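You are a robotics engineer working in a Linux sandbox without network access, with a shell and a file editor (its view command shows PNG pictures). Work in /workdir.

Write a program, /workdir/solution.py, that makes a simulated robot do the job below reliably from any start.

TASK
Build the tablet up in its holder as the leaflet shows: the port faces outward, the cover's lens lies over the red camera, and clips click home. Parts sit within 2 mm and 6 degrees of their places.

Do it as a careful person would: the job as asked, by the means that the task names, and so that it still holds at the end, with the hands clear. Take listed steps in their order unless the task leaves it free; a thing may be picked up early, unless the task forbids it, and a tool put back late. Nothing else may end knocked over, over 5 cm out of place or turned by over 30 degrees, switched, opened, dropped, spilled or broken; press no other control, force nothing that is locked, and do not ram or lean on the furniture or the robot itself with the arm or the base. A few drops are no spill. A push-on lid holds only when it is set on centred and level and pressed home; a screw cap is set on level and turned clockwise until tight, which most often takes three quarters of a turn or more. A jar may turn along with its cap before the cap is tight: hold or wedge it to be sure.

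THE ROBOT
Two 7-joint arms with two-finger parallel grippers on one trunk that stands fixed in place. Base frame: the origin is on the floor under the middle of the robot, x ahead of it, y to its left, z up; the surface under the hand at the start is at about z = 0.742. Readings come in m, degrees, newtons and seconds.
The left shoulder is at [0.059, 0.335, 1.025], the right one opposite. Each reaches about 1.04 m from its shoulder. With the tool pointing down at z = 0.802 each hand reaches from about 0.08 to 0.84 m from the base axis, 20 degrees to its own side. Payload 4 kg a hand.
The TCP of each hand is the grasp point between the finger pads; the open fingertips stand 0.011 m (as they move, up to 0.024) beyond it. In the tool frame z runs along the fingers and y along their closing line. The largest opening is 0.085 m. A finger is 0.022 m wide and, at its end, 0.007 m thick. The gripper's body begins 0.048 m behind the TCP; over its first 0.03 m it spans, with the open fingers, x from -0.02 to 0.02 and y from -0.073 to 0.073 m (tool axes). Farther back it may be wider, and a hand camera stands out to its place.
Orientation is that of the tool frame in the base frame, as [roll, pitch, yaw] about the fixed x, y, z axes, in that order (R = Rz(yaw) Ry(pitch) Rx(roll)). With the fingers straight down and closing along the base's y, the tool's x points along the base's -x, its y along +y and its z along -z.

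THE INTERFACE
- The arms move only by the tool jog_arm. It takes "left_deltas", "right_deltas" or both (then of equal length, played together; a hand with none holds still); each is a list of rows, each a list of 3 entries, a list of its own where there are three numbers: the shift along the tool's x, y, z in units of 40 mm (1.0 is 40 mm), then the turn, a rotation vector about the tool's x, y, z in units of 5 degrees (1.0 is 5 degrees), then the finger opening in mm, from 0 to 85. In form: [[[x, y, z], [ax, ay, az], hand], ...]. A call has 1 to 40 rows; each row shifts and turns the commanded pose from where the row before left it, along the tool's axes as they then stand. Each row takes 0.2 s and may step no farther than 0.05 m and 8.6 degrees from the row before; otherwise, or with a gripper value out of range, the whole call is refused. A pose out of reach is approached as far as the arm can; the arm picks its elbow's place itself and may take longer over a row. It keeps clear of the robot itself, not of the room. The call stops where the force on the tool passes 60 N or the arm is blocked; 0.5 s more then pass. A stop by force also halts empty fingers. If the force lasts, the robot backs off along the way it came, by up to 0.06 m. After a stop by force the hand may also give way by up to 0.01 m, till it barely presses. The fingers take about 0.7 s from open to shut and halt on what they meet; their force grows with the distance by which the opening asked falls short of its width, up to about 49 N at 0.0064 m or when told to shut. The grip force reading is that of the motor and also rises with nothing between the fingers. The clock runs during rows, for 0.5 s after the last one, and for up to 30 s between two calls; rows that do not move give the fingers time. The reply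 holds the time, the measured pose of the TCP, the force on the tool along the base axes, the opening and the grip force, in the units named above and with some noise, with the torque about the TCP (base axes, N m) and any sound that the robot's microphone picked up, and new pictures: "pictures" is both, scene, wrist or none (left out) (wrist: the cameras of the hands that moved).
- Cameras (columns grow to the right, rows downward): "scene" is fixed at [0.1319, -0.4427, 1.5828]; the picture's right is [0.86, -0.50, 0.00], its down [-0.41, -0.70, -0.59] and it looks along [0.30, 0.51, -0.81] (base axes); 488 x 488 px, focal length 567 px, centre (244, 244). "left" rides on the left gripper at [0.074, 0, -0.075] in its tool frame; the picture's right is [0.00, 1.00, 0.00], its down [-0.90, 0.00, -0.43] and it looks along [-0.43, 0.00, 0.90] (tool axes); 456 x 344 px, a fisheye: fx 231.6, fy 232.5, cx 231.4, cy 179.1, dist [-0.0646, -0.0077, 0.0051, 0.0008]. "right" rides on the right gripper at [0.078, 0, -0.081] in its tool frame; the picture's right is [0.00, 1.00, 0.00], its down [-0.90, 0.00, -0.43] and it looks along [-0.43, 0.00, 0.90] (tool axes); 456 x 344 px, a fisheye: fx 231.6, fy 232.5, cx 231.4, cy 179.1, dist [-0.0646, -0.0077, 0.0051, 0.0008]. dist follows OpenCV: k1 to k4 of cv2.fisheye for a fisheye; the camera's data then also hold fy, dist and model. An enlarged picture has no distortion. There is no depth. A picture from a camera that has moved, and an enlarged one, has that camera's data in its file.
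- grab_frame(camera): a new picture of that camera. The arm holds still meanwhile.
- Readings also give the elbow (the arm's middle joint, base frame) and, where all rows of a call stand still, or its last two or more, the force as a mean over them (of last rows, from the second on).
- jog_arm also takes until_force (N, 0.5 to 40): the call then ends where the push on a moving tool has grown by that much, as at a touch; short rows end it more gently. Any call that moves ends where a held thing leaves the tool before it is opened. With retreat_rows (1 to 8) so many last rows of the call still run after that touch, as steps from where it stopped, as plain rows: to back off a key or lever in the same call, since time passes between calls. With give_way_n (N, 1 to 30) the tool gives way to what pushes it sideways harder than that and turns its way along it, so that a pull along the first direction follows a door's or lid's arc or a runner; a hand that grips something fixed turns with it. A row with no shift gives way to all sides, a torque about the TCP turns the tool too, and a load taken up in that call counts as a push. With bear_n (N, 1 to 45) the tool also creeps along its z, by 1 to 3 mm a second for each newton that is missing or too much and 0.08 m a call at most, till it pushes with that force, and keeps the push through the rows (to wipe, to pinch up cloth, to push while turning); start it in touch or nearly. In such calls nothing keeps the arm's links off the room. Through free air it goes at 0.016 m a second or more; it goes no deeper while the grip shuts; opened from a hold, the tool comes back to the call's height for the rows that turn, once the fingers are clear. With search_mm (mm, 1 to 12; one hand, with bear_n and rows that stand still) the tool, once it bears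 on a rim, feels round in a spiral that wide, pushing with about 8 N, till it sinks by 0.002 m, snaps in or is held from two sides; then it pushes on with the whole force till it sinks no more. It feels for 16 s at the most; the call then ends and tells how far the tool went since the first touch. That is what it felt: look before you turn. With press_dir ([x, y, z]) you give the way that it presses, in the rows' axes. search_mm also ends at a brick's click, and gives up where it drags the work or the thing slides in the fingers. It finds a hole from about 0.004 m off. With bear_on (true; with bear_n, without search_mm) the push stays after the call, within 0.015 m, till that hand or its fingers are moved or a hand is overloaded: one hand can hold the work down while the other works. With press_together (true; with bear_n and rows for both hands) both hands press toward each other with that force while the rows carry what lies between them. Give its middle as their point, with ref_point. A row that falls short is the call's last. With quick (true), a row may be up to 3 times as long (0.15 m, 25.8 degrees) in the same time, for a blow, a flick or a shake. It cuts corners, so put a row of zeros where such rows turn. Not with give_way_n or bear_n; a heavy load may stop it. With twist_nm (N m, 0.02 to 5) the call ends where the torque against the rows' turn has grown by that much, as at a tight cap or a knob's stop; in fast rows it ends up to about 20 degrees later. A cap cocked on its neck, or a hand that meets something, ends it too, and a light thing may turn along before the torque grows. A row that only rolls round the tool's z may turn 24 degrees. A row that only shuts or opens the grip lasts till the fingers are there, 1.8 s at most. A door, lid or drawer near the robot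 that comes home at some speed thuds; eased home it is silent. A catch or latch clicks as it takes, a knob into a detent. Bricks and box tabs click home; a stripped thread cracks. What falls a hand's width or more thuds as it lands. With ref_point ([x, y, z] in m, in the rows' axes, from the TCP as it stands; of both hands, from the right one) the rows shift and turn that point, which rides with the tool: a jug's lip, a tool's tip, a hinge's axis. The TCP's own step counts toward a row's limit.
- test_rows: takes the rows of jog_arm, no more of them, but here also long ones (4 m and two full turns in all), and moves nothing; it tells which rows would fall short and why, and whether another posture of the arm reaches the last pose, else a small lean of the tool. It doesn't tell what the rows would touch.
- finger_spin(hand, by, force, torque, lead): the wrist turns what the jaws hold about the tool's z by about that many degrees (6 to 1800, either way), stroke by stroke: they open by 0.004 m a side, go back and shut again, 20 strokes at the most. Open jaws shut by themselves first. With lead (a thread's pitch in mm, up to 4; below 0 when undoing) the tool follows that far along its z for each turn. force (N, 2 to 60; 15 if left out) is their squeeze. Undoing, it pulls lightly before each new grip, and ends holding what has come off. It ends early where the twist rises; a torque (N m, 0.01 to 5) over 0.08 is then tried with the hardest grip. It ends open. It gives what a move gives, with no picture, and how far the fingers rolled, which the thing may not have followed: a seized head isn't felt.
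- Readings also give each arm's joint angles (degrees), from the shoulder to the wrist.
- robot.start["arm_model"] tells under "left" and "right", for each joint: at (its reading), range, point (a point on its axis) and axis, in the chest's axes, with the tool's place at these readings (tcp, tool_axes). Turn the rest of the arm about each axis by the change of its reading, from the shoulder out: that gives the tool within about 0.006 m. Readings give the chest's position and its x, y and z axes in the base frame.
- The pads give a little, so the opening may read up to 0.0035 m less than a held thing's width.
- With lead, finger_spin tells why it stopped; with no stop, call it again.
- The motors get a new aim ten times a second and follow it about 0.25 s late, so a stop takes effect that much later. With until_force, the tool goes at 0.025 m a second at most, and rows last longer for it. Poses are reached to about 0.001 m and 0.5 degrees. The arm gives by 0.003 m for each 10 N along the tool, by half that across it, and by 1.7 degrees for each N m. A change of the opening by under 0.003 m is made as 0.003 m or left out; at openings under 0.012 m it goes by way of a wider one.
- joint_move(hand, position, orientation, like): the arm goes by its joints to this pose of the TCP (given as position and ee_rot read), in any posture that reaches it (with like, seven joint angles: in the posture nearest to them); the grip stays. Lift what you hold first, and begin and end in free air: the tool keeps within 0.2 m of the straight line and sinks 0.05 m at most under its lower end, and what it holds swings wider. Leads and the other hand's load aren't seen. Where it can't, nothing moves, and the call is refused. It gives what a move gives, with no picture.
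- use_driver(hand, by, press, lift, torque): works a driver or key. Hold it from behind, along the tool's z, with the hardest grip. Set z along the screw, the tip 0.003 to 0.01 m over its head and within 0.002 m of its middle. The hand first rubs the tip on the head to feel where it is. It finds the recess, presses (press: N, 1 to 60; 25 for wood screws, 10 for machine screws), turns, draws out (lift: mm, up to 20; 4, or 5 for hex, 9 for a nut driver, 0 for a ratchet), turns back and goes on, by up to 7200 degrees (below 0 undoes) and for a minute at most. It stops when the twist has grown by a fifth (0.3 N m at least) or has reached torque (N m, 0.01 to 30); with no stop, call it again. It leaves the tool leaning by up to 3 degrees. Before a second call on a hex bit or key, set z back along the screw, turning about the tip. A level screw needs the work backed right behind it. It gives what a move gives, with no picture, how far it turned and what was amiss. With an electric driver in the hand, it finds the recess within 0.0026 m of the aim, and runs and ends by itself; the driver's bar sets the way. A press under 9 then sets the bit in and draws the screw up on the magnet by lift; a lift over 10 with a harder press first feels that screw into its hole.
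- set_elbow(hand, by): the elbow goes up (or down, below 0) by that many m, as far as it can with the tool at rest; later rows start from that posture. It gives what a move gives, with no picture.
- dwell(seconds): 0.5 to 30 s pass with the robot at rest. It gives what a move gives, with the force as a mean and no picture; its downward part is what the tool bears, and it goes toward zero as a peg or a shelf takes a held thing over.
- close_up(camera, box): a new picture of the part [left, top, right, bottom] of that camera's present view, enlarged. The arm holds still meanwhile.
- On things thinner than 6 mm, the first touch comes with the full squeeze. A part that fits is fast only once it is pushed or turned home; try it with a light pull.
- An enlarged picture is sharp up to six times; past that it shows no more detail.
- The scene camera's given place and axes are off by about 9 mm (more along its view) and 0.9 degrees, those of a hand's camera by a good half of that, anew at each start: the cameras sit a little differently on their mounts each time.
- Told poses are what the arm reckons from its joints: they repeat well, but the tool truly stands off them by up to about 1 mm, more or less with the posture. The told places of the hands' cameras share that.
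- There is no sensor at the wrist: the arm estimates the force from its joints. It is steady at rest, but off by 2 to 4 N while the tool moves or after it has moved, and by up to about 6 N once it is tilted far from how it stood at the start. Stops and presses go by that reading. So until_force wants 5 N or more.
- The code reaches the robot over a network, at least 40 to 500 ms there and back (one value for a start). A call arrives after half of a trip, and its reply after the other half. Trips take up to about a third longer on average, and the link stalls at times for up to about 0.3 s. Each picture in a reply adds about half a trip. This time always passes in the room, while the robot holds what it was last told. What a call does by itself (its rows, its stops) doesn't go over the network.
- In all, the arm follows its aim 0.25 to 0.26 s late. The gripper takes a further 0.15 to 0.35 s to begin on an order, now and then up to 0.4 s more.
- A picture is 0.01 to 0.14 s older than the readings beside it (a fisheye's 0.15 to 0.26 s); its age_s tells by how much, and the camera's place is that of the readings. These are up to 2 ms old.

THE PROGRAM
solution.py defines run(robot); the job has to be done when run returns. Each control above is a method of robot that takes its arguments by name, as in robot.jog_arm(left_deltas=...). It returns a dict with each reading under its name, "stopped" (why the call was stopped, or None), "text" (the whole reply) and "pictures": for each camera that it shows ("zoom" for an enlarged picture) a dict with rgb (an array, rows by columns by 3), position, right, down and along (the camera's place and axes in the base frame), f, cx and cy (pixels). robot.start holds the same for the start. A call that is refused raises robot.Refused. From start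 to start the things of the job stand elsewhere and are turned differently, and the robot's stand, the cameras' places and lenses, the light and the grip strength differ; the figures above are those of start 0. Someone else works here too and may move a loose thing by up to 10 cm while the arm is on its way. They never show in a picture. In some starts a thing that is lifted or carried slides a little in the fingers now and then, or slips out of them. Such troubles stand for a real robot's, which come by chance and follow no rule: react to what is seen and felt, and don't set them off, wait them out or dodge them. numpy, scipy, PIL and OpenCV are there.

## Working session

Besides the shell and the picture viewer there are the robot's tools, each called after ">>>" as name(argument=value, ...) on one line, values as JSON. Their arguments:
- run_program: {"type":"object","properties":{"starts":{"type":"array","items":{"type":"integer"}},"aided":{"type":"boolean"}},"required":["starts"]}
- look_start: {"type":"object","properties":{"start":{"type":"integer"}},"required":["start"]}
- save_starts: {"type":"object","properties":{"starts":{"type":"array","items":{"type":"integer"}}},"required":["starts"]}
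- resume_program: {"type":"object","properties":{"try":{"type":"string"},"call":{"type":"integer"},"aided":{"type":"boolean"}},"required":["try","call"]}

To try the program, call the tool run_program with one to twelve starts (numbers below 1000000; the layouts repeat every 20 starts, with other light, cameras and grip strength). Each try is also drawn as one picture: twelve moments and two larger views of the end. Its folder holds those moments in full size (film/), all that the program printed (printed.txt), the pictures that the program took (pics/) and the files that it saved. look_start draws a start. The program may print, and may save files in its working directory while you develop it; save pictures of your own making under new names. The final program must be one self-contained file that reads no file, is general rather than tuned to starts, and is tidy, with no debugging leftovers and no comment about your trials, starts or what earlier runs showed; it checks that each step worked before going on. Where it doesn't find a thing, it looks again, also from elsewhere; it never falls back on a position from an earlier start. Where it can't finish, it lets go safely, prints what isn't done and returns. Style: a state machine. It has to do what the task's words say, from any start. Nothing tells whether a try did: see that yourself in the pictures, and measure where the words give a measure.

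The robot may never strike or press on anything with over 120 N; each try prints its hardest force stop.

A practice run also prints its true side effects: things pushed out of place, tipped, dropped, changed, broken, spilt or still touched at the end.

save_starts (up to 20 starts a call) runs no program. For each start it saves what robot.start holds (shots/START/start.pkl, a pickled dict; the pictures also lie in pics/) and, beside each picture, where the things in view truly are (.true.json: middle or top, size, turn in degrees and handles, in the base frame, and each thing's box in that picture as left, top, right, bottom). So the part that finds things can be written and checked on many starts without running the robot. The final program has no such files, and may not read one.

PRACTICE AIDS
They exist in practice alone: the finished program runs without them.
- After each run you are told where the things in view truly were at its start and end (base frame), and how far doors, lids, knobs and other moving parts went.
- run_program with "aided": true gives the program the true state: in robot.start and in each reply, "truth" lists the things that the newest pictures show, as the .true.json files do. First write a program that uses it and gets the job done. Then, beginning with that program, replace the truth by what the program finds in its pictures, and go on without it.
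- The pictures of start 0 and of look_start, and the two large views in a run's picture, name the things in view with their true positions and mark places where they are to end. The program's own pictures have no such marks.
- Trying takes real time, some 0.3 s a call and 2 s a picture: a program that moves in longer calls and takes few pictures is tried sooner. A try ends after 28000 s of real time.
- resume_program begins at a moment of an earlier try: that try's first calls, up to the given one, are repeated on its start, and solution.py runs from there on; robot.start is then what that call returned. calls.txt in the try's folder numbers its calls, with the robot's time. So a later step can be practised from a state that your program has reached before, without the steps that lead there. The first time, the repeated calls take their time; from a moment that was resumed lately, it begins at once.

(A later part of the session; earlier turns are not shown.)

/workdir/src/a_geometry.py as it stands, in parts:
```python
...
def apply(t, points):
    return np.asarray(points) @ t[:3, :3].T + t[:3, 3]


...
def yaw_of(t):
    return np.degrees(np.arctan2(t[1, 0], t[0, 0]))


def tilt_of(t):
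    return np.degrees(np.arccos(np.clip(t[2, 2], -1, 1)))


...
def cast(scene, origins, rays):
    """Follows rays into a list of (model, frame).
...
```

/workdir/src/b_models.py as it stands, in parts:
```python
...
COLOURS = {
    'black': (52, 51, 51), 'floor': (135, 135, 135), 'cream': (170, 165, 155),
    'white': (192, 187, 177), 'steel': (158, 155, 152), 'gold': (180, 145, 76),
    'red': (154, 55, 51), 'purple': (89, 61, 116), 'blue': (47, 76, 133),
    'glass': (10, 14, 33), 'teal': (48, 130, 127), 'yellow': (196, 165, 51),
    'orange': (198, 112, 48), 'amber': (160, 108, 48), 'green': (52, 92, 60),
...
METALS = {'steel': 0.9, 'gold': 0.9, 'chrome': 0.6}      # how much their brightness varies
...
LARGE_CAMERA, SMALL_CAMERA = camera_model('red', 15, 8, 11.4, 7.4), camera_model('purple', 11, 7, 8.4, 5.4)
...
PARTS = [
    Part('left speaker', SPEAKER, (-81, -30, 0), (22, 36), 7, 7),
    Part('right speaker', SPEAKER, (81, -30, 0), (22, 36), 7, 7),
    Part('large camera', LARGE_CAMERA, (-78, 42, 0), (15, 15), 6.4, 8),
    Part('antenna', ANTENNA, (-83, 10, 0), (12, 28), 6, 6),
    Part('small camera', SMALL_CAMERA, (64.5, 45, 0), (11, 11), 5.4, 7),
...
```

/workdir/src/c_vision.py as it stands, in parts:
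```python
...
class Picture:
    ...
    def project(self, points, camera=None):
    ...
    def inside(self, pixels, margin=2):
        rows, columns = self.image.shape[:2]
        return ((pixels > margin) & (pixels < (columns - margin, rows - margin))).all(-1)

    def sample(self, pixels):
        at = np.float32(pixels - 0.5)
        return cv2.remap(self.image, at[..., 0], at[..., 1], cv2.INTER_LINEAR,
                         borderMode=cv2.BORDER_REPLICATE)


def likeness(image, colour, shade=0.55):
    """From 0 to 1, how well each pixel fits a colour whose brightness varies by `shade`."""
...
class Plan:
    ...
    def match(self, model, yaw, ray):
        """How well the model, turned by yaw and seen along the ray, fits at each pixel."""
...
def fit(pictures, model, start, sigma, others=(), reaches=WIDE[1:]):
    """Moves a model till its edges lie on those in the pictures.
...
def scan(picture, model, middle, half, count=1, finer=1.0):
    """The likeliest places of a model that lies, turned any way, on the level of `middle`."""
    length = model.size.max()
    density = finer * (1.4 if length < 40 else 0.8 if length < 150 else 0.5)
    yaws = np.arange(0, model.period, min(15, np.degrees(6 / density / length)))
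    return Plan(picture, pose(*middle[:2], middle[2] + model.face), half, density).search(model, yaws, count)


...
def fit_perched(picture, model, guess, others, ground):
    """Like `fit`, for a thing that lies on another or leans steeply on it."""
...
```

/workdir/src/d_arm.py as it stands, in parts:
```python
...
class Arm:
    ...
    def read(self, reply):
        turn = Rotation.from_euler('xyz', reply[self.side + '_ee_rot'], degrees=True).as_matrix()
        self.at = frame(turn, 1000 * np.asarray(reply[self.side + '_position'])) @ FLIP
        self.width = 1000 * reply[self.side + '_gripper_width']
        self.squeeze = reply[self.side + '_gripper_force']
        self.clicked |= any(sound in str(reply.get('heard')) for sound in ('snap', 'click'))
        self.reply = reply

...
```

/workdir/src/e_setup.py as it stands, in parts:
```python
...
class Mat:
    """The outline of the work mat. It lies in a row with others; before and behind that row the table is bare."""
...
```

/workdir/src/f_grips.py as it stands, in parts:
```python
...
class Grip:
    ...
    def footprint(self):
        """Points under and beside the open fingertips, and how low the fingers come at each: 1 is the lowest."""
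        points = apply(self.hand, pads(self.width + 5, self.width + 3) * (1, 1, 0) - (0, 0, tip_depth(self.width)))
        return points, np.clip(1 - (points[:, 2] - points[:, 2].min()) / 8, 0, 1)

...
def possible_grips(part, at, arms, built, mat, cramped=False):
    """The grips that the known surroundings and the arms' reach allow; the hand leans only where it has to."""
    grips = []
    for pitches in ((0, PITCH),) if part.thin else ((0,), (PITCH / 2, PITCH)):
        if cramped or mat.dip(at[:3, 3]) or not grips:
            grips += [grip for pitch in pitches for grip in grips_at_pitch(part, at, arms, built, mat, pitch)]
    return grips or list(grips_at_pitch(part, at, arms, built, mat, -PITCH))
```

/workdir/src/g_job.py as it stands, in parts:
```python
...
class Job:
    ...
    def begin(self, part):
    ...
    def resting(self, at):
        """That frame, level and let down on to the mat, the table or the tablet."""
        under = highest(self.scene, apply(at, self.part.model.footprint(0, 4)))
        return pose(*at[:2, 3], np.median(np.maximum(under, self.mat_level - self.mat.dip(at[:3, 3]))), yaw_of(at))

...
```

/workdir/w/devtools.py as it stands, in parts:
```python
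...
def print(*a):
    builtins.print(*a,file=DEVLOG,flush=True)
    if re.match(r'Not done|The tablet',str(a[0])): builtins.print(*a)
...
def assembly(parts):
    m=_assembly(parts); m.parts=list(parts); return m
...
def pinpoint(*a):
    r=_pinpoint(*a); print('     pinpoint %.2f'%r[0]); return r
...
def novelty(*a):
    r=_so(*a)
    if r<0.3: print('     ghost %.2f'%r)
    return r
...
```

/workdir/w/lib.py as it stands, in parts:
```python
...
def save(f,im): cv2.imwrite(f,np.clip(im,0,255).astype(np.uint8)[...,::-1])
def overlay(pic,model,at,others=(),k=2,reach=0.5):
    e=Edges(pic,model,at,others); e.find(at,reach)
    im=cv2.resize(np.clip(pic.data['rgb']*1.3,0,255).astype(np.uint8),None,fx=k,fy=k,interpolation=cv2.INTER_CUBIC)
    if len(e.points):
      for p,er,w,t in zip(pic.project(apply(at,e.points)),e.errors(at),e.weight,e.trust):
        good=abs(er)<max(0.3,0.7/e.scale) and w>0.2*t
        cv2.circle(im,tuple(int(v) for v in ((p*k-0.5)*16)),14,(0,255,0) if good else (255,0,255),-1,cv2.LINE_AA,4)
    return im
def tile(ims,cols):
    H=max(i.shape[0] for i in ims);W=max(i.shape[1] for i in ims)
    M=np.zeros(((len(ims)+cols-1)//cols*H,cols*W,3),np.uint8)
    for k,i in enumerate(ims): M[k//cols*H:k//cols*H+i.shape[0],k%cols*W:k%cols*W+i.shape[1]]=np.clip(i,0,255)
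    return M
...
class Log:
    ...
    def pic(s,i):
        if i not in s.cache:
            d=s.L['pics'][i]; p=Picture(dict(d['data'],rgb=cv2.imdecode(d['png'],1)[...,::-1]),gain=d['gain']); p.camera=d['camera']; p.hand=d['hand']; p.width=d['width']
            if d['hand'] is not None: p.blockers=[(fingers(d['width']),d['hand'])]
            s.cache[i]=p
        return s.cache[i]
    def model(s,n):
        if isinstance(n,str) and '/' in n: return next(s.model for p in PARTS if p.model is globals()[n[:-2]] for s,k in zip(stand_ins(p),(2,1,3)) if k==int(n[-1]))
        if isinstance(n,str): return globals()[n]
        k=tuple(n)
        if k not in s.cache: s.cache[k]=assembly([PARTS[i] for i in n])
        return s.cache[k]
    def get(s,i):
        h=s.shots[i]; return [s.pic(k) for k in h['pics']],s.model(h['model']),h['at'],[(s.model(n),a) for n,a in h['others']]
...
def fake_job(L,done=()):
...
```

```bash
cd /workdir/w; cat > t3.py <<'E'
from lib import *
import collections
S=collections.defaultdict(list); A=collections.defaultdict(list)
def tint(picture, model, at, others):
    """colour agreement"""
    points = apply(at, model.footprint(0, model.radius/25) + (0, 0, model.face))
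    rays = points - picture.eye
    index, _, top = cast([(model, at), *others, *picture.blockers], picture.eye, rays)
    names = np.array([s.colour for s in model.solids]+[''])[np.where((index<len(model.solids))&top,index,-1)]
    seen = picture.sample(picture.project(points[None]))[0]
    return {n: float(likeness(seen[names==n], COLOURS[n], METALS.get(n,0.55)).mean()) for n in set(names)-{'','glass'}}
for d in sorted(glob.glob('/workdir/runs/0[4-6]*/log.pkl')):
    run=d.split('/')[-2]
    try: L=Log(run)
    except Exception as e: continue
    if not any(h['tag'].startswith('INSPECT') for h in L.shots): continue
    for i,h in enumerate(L.shots):
        if h['tag'].startswith('INSPECT') and isinstance(h['model'],str):
            p,m,at,o=L.get(i)
            S[h['model']].append((round(pinpoint(p[0],m,at)[0],2),{k:round(v,2) for k,v in tint(p[0],m,at,o).items()},run[:3]+run[9:],i))
    for i,h in enumerate(L.shots):
        if not isinstance(h['model'],str) and h['tag'].startswith('CHECK main board') or h['model']=='TABLET' and i in (1,2,3):
            p,m,tab,o=L.get(i)
            for part in (PARTS[:7] if h['model']=='TABLET' else PARTS[8:11]):
                if not p[0].inside(p[0].project(apply(tab@part.slot,part.model.corners)),8).all(): continue
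                rest=[(assembly([] if h['model']=='TABLET' else PARTS[:8]),tab)]
                at,s=fit(p,part.model,tab@part.slot,(1.5,1.5,.1,1,1,3),rest)
                nm=next(k for k,v in globals().items() if v is part.model)
                A[nm].append((round(pinpoint(p[0],part.model,at)[0],2),round(s,2),{k:round(v,2) for k,v in tint(p[0],part.model,at,rest).items()}))
for k,v in S.items():
    print(k,len(v))
    for r in sorted(v,key=lambda a:a[0])[:3]: print('    present',r)
    print('    lowest tints',{n:sorted(r[1].get(n,9) for r in v)[:4] for n in v[0][1]})
    if A[k]: print('    absent: max pinpoint',max(a[0] for a in A[k]),'max support',sorted(a[1] for a in A[k])[-4:],{n:max(a[2].get(n,0) for a in A[k]) for n in A[k][0][2]})
E
time python3 t3.py
```

```text
SPEAKER 46
    present (0.66, {np.str_('steel'): 1.0, np.str_('black'): 0.92}, '044308', 132)
    present (0.68, {np.str_('steel'): 1.0, np.str_('black'): 0.95}, '045309', 125)
    present (0.69, {np.str_('steel'): 1.0, np.str_('black'): 0.95}, '044300', 150)
    lowest tints {np.str_('steel'): [0.66, 0.99, 1.0, 1.0], np.str_('black'): [0.75, 0.91, 0.91, 0.92]}
    absent: max pinpoint 0.36 max support [0.55, 0.55, 0.58, 0.59] {np.str_('steel'): 0.64, np.str_('black'): 0.97}
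LARGE_CAMERA 23
    present (0.41, {np.str_('red'): 0.88, np.str_('black'): 0.34}, '044300', 152)
    present (0.42, {np.str_('red'): 0.84, np.str_('black'): 0.37}, '050318', 127)
    present (0.43, {np.str_('red'): 0.88, np.str_('black'): 0.37}, '045309', 127)
    lowest tints {np.str_('red'): [0.81, 0.82, 0.83, 0.84], np.str_('black'): [0.34, 0.37, 0.37, 0.41]}
    absent: max pinpoint 0.18 max support [0.48, 0.48, 0.49, 0.49] {np.str_('red'): 0.33, np.str_('black'): 0.56}
ANTENNA 23
    present (0.17, {np.str_('white'): 0.8, np.str_('gold'): 0.1}, '063519', 246)
    present (0.17, {np.str_('white'): 0.79, np.str_('gold'): 0.1}, '063519', 273)
    present (0.43, {np.str_('white'): 0.97, np.str_('gold'): 0.16}, '045310', 126)
    lowest tints {np.str_('white'): [0.79, 0.8, 0.9, 0.91], np.str_('gold'): [0.1, 0.1, 0.16, 0.44]}
    absent: max pinpoint 0.28 max support [0.62, 0.62, 0.63, 0.64] {np.str_('white'): 0.92, np.str_('gold'): 0.24}
SMALL_CAMERA 23
    present (0.4, {np.str_('purple'): 0.91, np.str_('black'): 0.48}, '044300', 154)
    present (0.41, {np.str_('purple'): 0.79, np.str_('black'): 0.5}, '063517', 1130)
    present (0.45, {np.str_('purple'): 0.92, np.str_('black'): 0.55}, '046307', 127)
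    lowest tints {np.str_('purple'): [0.79, 0.89, 0.9, 0.91], np.str_('black'): [0.48, 0.5, 0.5, 0.54]}
    absent: max pinpoint 0.24 max support [0.67, 0.67, 0.68, 0.73] {np.str_('purple'): 0.41, np.str_('black'): 0.86}
PORT 23
    present (0.36, {np.str_('blue'): 0.79, np.str_('white'): 0.41, np.str_('steel'): 0.93, np.str_('black'): 0.04, np.str_('yellow'): 0.01}, '044302', 129)
    present (0.38, {np.str_('blue'): 0.6, np.str_('white'): 0.78, np.str_('steel'): 0.98, np.str_('black'): 0.35, np.str_('yellow'): 0.01}, '044308', 137)
    present (0.38, {np.str_('blue'): 0.79, np.str_('white'): 0.45, np.str_('steel'): 0.94, np.str_('black'): 0.05, np.str_('yellow'): 0.01}, '050315', 143)
    lowest tints {np.str_('blue'): [0.6, 0.64, 0.66, 0.66], np.str_('white'): [0.38, 0.4, 0.4, 0.4], np.str_('steel'): [0.92, 0.93, 0.94, 0.94], np.str_('black'): [0.04, 0.05, 0.05, 0.05], np.str_('yellow'): [0.01, 0.01, 0.01, 0.01]}
    absent: max pinpoint 0.15 max support [0.77, 0.77, 0.78, 0.79] {np.str_('blue'): 0.59, np.str_('white'): 0.17, np.str_('steel'): 0.32, np.str_('black'): 0.12, np.str_('yellow'): 0.01}
MOTOR 23
    present (0.64, {np.str_('steel'): 0.88, np.str_('gold'): 0.85}, '045310', 129)
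    present (0.68, {np.str_('steel'): 0.83, np.str_('gold'): 0.93}, '050306', 130)
    present (0.68, {np.str_('steel'): 0.89, np.str_('gold'): 0.92}, '050316', 124)
    lowest tints {np.str_('steel'): [0.83, 0.85, 0.85, 0.87], np.str_('gold'): [0.8, 0.84, 0.85, 0.88]}
    absent: max pinpoint 0.2 max support [0.69, 0.71, 0.71, 0.74] {np.str_('steel'): 0.62, np.str_('gold'): 0.48}
BOARD 23
    present (0.27, {np.str_('white'): 0.66, np.str_('teal'): 0.27, np.str_('black'): 0.93, np.str_('yellow'): 0.29, np.str_('green'): 0.66}, '044308', 139)
    present (0.28, {np.str_('white'): 0.66, np.str_('teal'): 0.37, np.str_('black'): 0.83, np.str_('yellow'): 0.37, np.str_('green'): 0.69}, '050313', 122)
    present (0.29, {np.str_('white'): 0.56, np.str_('teal'): 0.26, np.str_('black'): 0.66, np.str_('yellow'): 0.34, np.str_('green'): 0.64}, '044305', 121)
    lowest tints {np.str_('white'): [0.56, 0.57, 0.64, 0.66], np.str_('teal'): [0.24, 0.26, 0.27, 0.36], np.str_('black'): [0.08, 0.18, 0.3, 0.31], np.str_('yellow'): [0.29, 0.34, 0.37, 0.37], np.str_('green'): [0.64, 0.66, 0.68, 0.68]}
MODEM 23
    present (0.51, {np.str_('teal'): 0.97, np.str_('black'): 0.6}, '063513', 296)
    present (0.53, {np.str_('teal'): 0.99, np.str_('black'): 0.64}, '044302', 132)
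    present (0.53, {np.str_('teal'): 0.94, np.str_('black'): 0.76}, '044308', 140)
    lowest tints {np.str_('teal'): [0.93, 0.94, 0.94, 0.96], np.str_('black'): [0.6, 0.63, 0.64, 0.64]}
    absent: max pinpoint 0.13 max support [0.47, 0.48, 0.48, 0.52] {np.str_('teal'): 0.17, np.str_('black'): 0.44}
READER 23
    present (0.49, {np.str_('yellow'): 0.81, np.str_('steel'): 0.89}, '044308', 141)
    present (0.52, {np.str_('yellow'): 0.88, np.str_('steel'): 0.83}, '044300', 159)
    present (0.52, {np.str_('yellow'): 0.82, np.str_('steel'): 0.81}, '044305', 123)
    lowest tints {np.str_('yellow'): [0.81, 0.82, 0.83, 0.86], np.str_('steel'): [0.81, 0.81, 0.83, 0.83]}
    absent: max pinpoint 0.17 max support [0.44, 0.46, 0.49, 0.56] {np.str_('yellow'): 0.17, np.str_('steel'): 1.0}
SHIELD 23
    present (0.7, {np.str_('steel'): 0.98}, '045310', 133)
    present (0.7, {np.str_('steel'): 0.97}, '050313', 125)
    present (0.71, {np.str_('steel'): 0.97}, '044317', 132)
    lowest tints {np.str_('steel'): [0.96, 0.96, 0.97, 0.97]}
    absent: max pinpoint 0.24 max support [0.6, 0.61, 0.64, 0.66] {np.str_('steel'): 0.44}
BATTERY 46
    present (0.56, {np.str_('amber'): 0.47, np.str_('white'): 1.0, np.str_('black'): 0.81}, '044308', 144)
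    present (0.57, {np.str_('amber'): 0.55, np.str_('white'): 1.0, np.str_('black'): 0.74}, '046311', 134)
    present (0.58, {np.str_('amber'): 0.56, np.str_('white'): 1.0, np.str_('black'): 0.74}, '050306', 135)
    lowest tints {np.str_('amber'): [0.47, 0.53, 0.55, 0.56], np.str_('white'): [1.0, 1.0, 1.0, 1.0], np.str_('black'): [0.73, 0.74, 0.74, 0.74]}
BRIDGE 46
    present (0.37, {np.str_('orange'): 0.33, np.str_('steel'): 0.96}, '044308', 146)
    present (0.38, {np.str_('orange'): 0.47, np.str_('steel'): 0.87}, '044308', 145)
    present (0.41, {np.str_('orange'): 0.65, np.str_('steel'): 0.64}, '044305', 127)
    lowest tints {np.str_('orange'): [0.33, 0.46, 0.47, 0.49], np.str_('steel'): [0.63, 0.63, 0.64, 0.65]}
real	3m40.133s
user	4m55.396s
sys	0m1.409s
```

```bash
cd /workdir/w; cat > t4.py <<'E'
import glob,re,collections
S=collections.defaultdict(list)
for f in sorted(glob.glob('/workdir/runs/0[4-6]*/dev.txt')):
    if int(f.split('/')[-2][:3])<44: continue
    L=open(f).read().split('\n')
    for i,l in enumerate(L):
        m=re.match(r'CHECK (.*) \[',l)
        if m:
            j=i+1
            while j<len(L) and not re.match(r'[A-Z_]+ ',L[j]): j+=1
            blk=L[i+1:j]
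            if j<len(L) and L[j].split()[0] in('PRESS','CHOOSE'):
                pp=[float(b.split()[1]) for b in blk if 'pinpoint' in b]
                if pp: S[m[1]].append((pp[-1],f.split('/')[-2]))
for k,v in S.items(): print(k,len(v),sorted(v)[:4],'median',sorted(v)[len(v)//2][0])
E
python3 t4.py
```

```text
left speaker 28 [(0.85, '045_start309'), (0.85, '046_start307'), (0.85, '050_start318'), (0.86, '045_start303')] median 0.89
right speaker 26 [(0.84, '045_start309'), (0.85, '045_start307'), (0.85, '045_start310'), (0.86, '044_start308')] median 0.87
large camera 26 [(0.77, '045_start310'), (0.79, '044_start308'), (0.79, '050_start313'), (0.81, '050_start315')] median 0.83
antenna 25 [(0.81, '044_start308'), (0.85, '063_start515'), (0.86, '044_start300'), (0.86, '045_start310')] median 0.87
small camera 25 [(0.7, '063_start513'), (0.79, '050_start313'), (0.8, '044_start312'), (0.8, '046_start304')] median 0.83
port board 25 [(0.51, '063_start517'), (0.53, '044_start308'), (0.53, '044_start317'), (0.54, '045_start309')] median 0.59
vibration motor 24 [(0.72, '045_start310'), (0.74, '044_start308'), (0.75, '046_start304'), (0.76, '044_start305')] median 0.78
main board 22 [(0.34, '044_start308'), (0.35, '045_start311'), (0.38, '050_start306'), (0.43, '045_start310')] median 0.47
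modem 22 [(0.83, '044_start308'), (0.84, '050_start306'), (0.84, '063_start517'), (0.85, '044_start302')] median 0.89
card reader 22 [(0.82, '063_start517'), (0.83, '044_start308'), (0.86, '044_start312'), (0.86, '044_start317')] median 0.88
shield can 21 [(0.7, '050_start315'), (0.73, '063_start513'), (0.75, '045_start310'), (0.75, '046_start307')] median 0.78
left battery 22 [(0.72, '044_start302'), (0.72, '046_start307'), (0.72, '050_start315'), (0.72, '063_start519')] median 0.74
right battery 22 [(0.63, '045_start310'), (0.66, '050_start313'), (0.71, '063_start513'), (0.72, '044_start317')] median 0.73
left bridge 22 [(0.65, '044_start308'), (0.69, '044_start317'), (0.7, '045_start310'), (0.7, '046_start304')] median 0.72
right bridge 21 [(0.66, '044_start317'), (0.68, '063_start513'), (0.69, '044_start308'), (0.7, '063_start517')] median 0.73
cover 22 [(0.72, '044_start300'), (0.73, '050_start318'), (0.75, '044_start317'), (0.75, '045_start309')] median 0.78
pen 23 [(0.41, '044_start317'), (0.42, '050_start306'), (0.42, '050_start313'), (0.42, '063_start517')] median 0.45
```

```bash
cd /workdir; awk '/FAULT/{n++} n>=1' runs/063_start512/dev.txt | awk '/FAULT/{n++} {a[NR]=$0; if(/FAULT/) l=NR} END{for(i=l-3;i<=NR;i++) print a[i]}' | cut -c1-200 | grep -v "^     #[0-9]* fit \|ghost 0.[01]\|pinpoint 0.[01]" | head -90;  cd w; cat > t1.py <<'E'
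from lib import *
L=Log('063_start512')
ims=[]
p,m,at,o=L.get(30); ims.append(overlay(p[0],m,at,o,k=2)); ims.append(cv2.resize(p[0].data['rgb'],None,fx=2,fy=2))
save('/workdir/w/a.png',tile(ims,2))
E
python3 t1.py
```

```text
FAULT 1 part in tablet [54.61 -6.7  17.08] after 0 0 0
large camera, carry: let fall by the harness
RECOVER large camera [call 114, 289 s, cpu 69]
FIND large camera [call 115, 290 s, cpu 69]
     leads [(497.0, -58.0, 742.0, 60), (598.0, -7.0, 756.0, 0)]
RUMMAGE large camera [call 129, 330 s, cpu 78]
     leads [(598.0, -5.0, 757.0, 0), (498.0, -53.0, 742.0, 45)]
     pinpoint 0.26
     leads [(599.0, -1.0, 761.0, 90), (496.0, -54.0, 742.0, 135), (660.0, 158.0, 754.0, 90)]
     pinpoint 0.40
     #30 fit_freely LARGE_CAMERA/1 q=0.58 [599.58   0.16 761.01] yaw 88.5 tilt 0.0 d [-0.38  0.25 -0.01  0.01  0.02 -7.21]
     ghost 0.29
SURVEY large camera [call 137, 349 s, cpu 83]
     ghost 0.24
     ghost 0.29
     ghost 0.28
     leads [(494.0, -55.0, 742.0, 45), (538.0, 350.0, 742.0, 0), (666.0, 173.0, 754.0, 0), (660.0, 167.0, 754.0, 0), (561.0, -418.0, 742.0, 30)]
FIND large camera [call 162, 393 s, cpu 89]
     leads [(597.0, -8.0, 757.0, 0)]
     #60 fit_freely LARGE_CAMERA q=0.25 [ 562.08 -415.24  742.06] yaw 15.8 tilt 0.0 d [ 0.07 -0.53 -0.    0.    0.   -0.1 ]
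RUMMAGE large camera [call 178, 441 s, cpu 103]
     pinpoint 0.28
     pinpoint 0.22
     pinpoint 0.27
     pinpoint 0.20
     pinpoint 0.20
     pinpoint 0.22
     pinpoint 0.20
     pinpoint 0.23
     pinpoint 0.24
     pinpoint 0.26
     ghost 0.24
     pinpoint 0.23
     ghost 0.24
     leads [(629.0, -544.0, 742.0, 0), (661.0, -404.0, 742.0, 0), (404.0, -507.0, 742.0, 0), (444.0, -247.0, 742.0, 0), (444.0, -507.0, 742.0, 0)]
     pinpoint 0.21
     leads [(662.0, -404.0, 742.0, 0), (654.0, 344.0, 742.0, 90), (766.0, -146.0, 740.0, 0), (401.0, -358.0, 742.0, 90), (662.0, -431.0, 742.0, 0)]
SURVEY large camera [call 192, 492 s, cpu 121]
     ghost 0.27
     ghost 0.27
     ghost 0.29
     leads [(659.0, 164.0, 754.0, 0), (665.0, 170.0, 754.0, 0), (556.0, -434.0, 742.0, 30), (606.0, -408.0, 742.0, 0), (537.0, 350.0, 742.0, 0)]
FIND large camera [call 209, 524 s, cpu 125]
     leads [(498.0, -52.0, 742.0, 45)]
RUMMAGE large camera [call 227, 574 s, cpu 136]
     pinpoint 0.22
     pinpoint 0.24
     ghost 0.25
     pinpoint 0.20
     pinpoint 0.20
     ghost 0.28
     ghost 0.21
     ghost 0.21
     ghost 0.20
     leads [(444.0, -247.0, 742.0, 0), (445.0, -353.0, 742.0, 0), (405.0, -353.0, 742.0, 0), (704.0, 250.0, 742.0, 0), (591.0, -408.0, 742.0, 0)]
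     pinpoint 0.20
     pinpoint 0.23
     #179 fit_freely LARGE_CAMERA/2 q=0.24 [ 446.34 -353.93  742.06] yaw 0.5 tilt 0.1 d [ 0.41 -0.12  0.    0.   -0.14  0.54]
     leads [(616.0, -404.0, 742.0, 15), (654.0, 341.0, 742.0, 90), (595.0, -404.0, 742.0, 165), (403.0, -394.0, 742.0, 90), (671.0, 341.0, 742.0, 90)]
     pinpoint 0.21
     pinpoint 0.21
SURVEY large camera [call 243, 624 s, cpu 150]
     ghost 0.25
     ghost 0.26
     ghost 0.23
     ghost 0.21
     leads [(666.0, 168.0, 754.0, 0), (660.0, 174.0, 754.0, 0), (534.0, 347.0, 742.0, 0), (658.0, -419.0, 742.0, 0), (600.0, -6.0, 757.0, 0)]
FIND large camera [call 268, 668 s, cpu 155]
     leads [(498.0, -52.0, 742.0, 45)]
RUMMAGE large camera [call 287, 726 s, cpu 167]
     pinpoint 0.23
     pinpoint 0.29
     ghost 0.24
     pinpoint 0.21
     ghost 0.23
     pinpoint 0.27
     ghost 0.29
     ghost 0.24
     pinpoint 0.26
     ghost 0.23
     ghost 0.21
     leads [(444.0, -247.0, 742.0, 0), (404.0, -507.0, 742.0, 0), (447.0, -507.0, 742.0, 0), (629.0, -545.0, 742.0, 0), (404.0, -354.0, 742.0, 0)]
     pinpoint 0.29
     pinpoint 0.21
     pinpoint 0.21
     pinpoint 0.23
     #252 fit_freely LARGE_CAMERA/2 q=0.27 [ 446.17 -509.03  742.06] yaw 0.3 tilt 0.1 d [ 0.23 -0.24  0.    0.   -0.15  0.29]
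```

View /workdir/w/a.png

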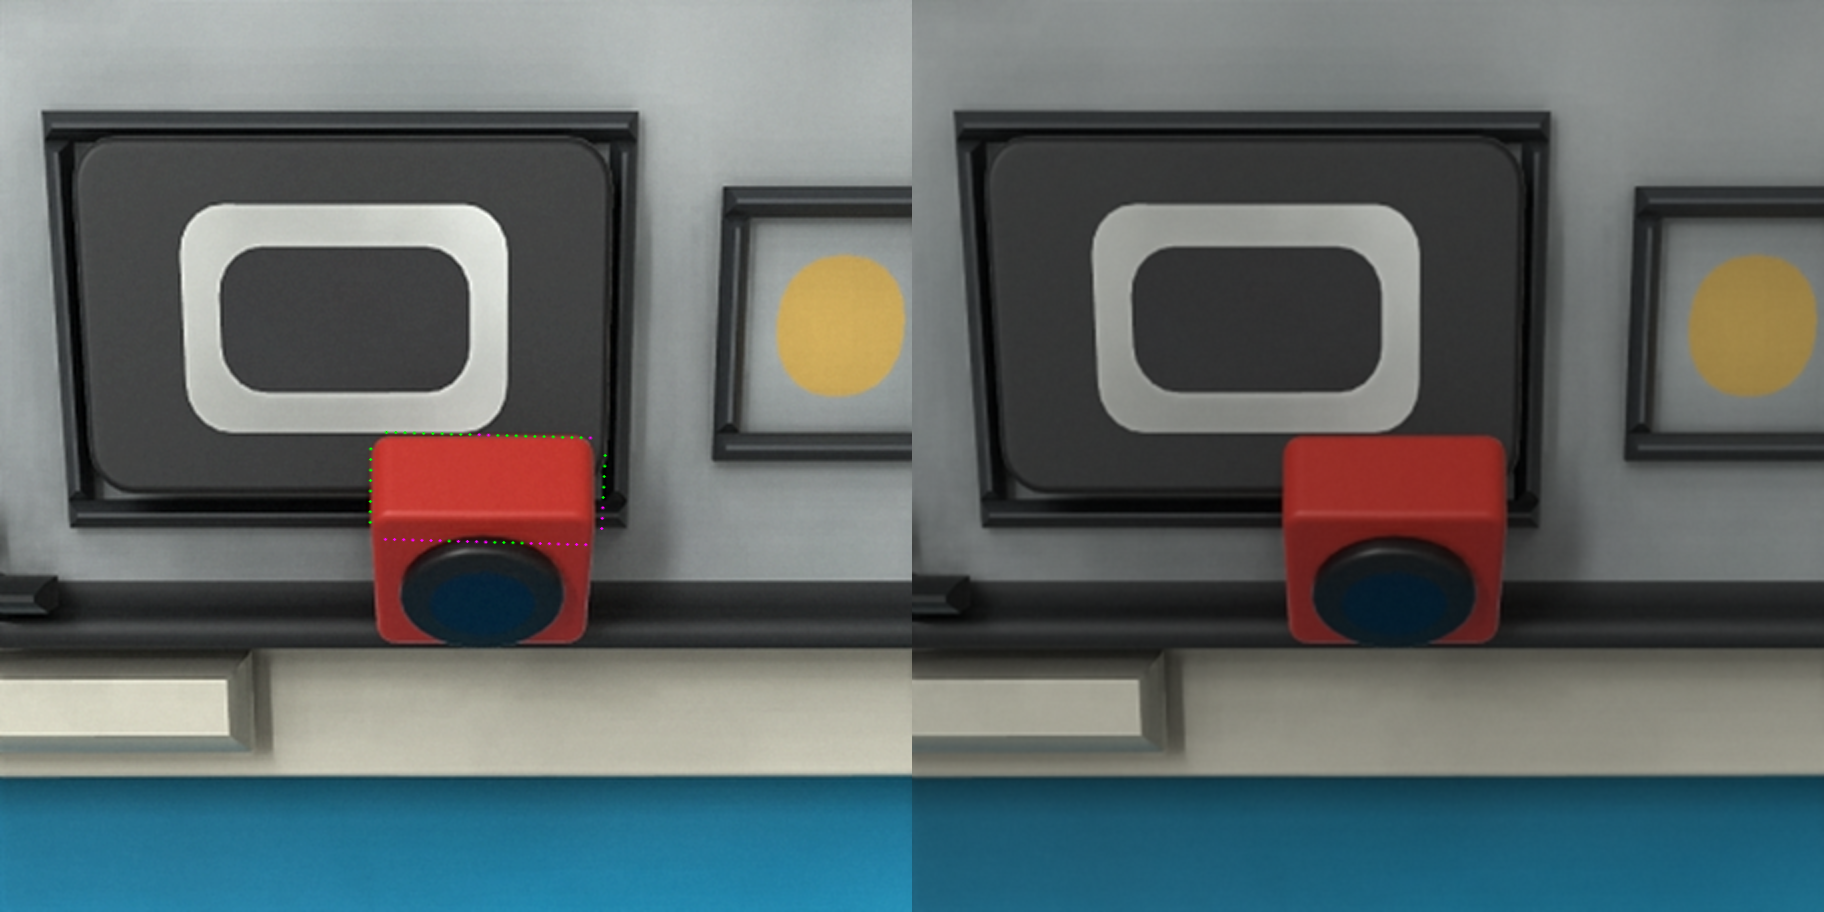

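```bash
cd /workdir/w; cat > t1.py <<'E'
from lib import *
L=Log('063_start512')
p,m,at,o=L.get(30); pic=p[0]
j=fake_job(L,(0,1)); j.mat=Mat(j.bench.colour,[L.pic(v[0]) for v in L.L['views']],j.arm.tablet)
j.arm=j.arms[1]
j.begin(PARTS[2]); print([ (round(s,2),a[:3,3].round(),round(yaw_of(a))) for s,a in scan(pic,LARGE_CAMERA,np.array([598,-7,756.]),26,3,1.5)])
g=scan(pic,LARGE_CAMERA,np.array([598,-7,756.]),26,3,1.5)[0][1]
print(pinpoint(pic,LARGE_CAMERA,g)[0])
ims=[]
for guess in (g,j.resting(at),at):
    t=time.time(); a,s=fit_perched(pic,LARGE_CAMERA,guess,o,j.mat_level); print(s,a[:3,3],tilt_of(a),novelty(pic,LARGE_CAMERA,a,o),time.time()-t)
    ims.append(overlay(pic,LARGE_CAMERA,a,o,k=2)[300:750,250:750])
    print([ (g.arm.side,g.direct,round(g.cost,1),round(g.bite,1)) for g in sorted(possible_grips(PARTS[2],a,j.arms,j.built,j.mat),key=lambda g:g.cost)[:3]])
save('/workdir/w/a.png',tile(ims,3))
E
python3 t1.py
```

```text
[(0.16, array([599.,  -7., 756.]), 0), (0.07, array([594.,   9., 756.]), 0), (0.04, array([605.,   3., 756.]), 55)]
0.14910410344600677
0.8422404933196299 [599.38  -1.94 760.84] 49.493062143387945 0.6073997944501541 1.3251063823699951
[('right', False, np.float64(2.5), np.float64(4.2)), ('right', False, np.float64(2.5), np.float64(4.2)), ('right', False, np.float64(2.5), np.float64(4.2))]
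0.5787637088733798 [599.31  -6.14 765.21] 57.83588893622055 0.33902561526870917 1.4308838844299316
[('left', False, np.float64(2.3), np.float64(5.9)), ('left', False, np.float64(2.3), np.float64(5.9)), ('left', False, np.float64(2.3), np.float64(5.9))]
0.573778664007976 [599.31  -6.14 765.21] 57.82757094096864 0.33902561526870917 1.2978520393371582
[('left', False, np.float64(2.3), np.float64(5.9)), ('left', False, np.float64(2.3), np.float64(5.9)), ('left', False, np.float64(2.3), np.float64(5.9))]
```

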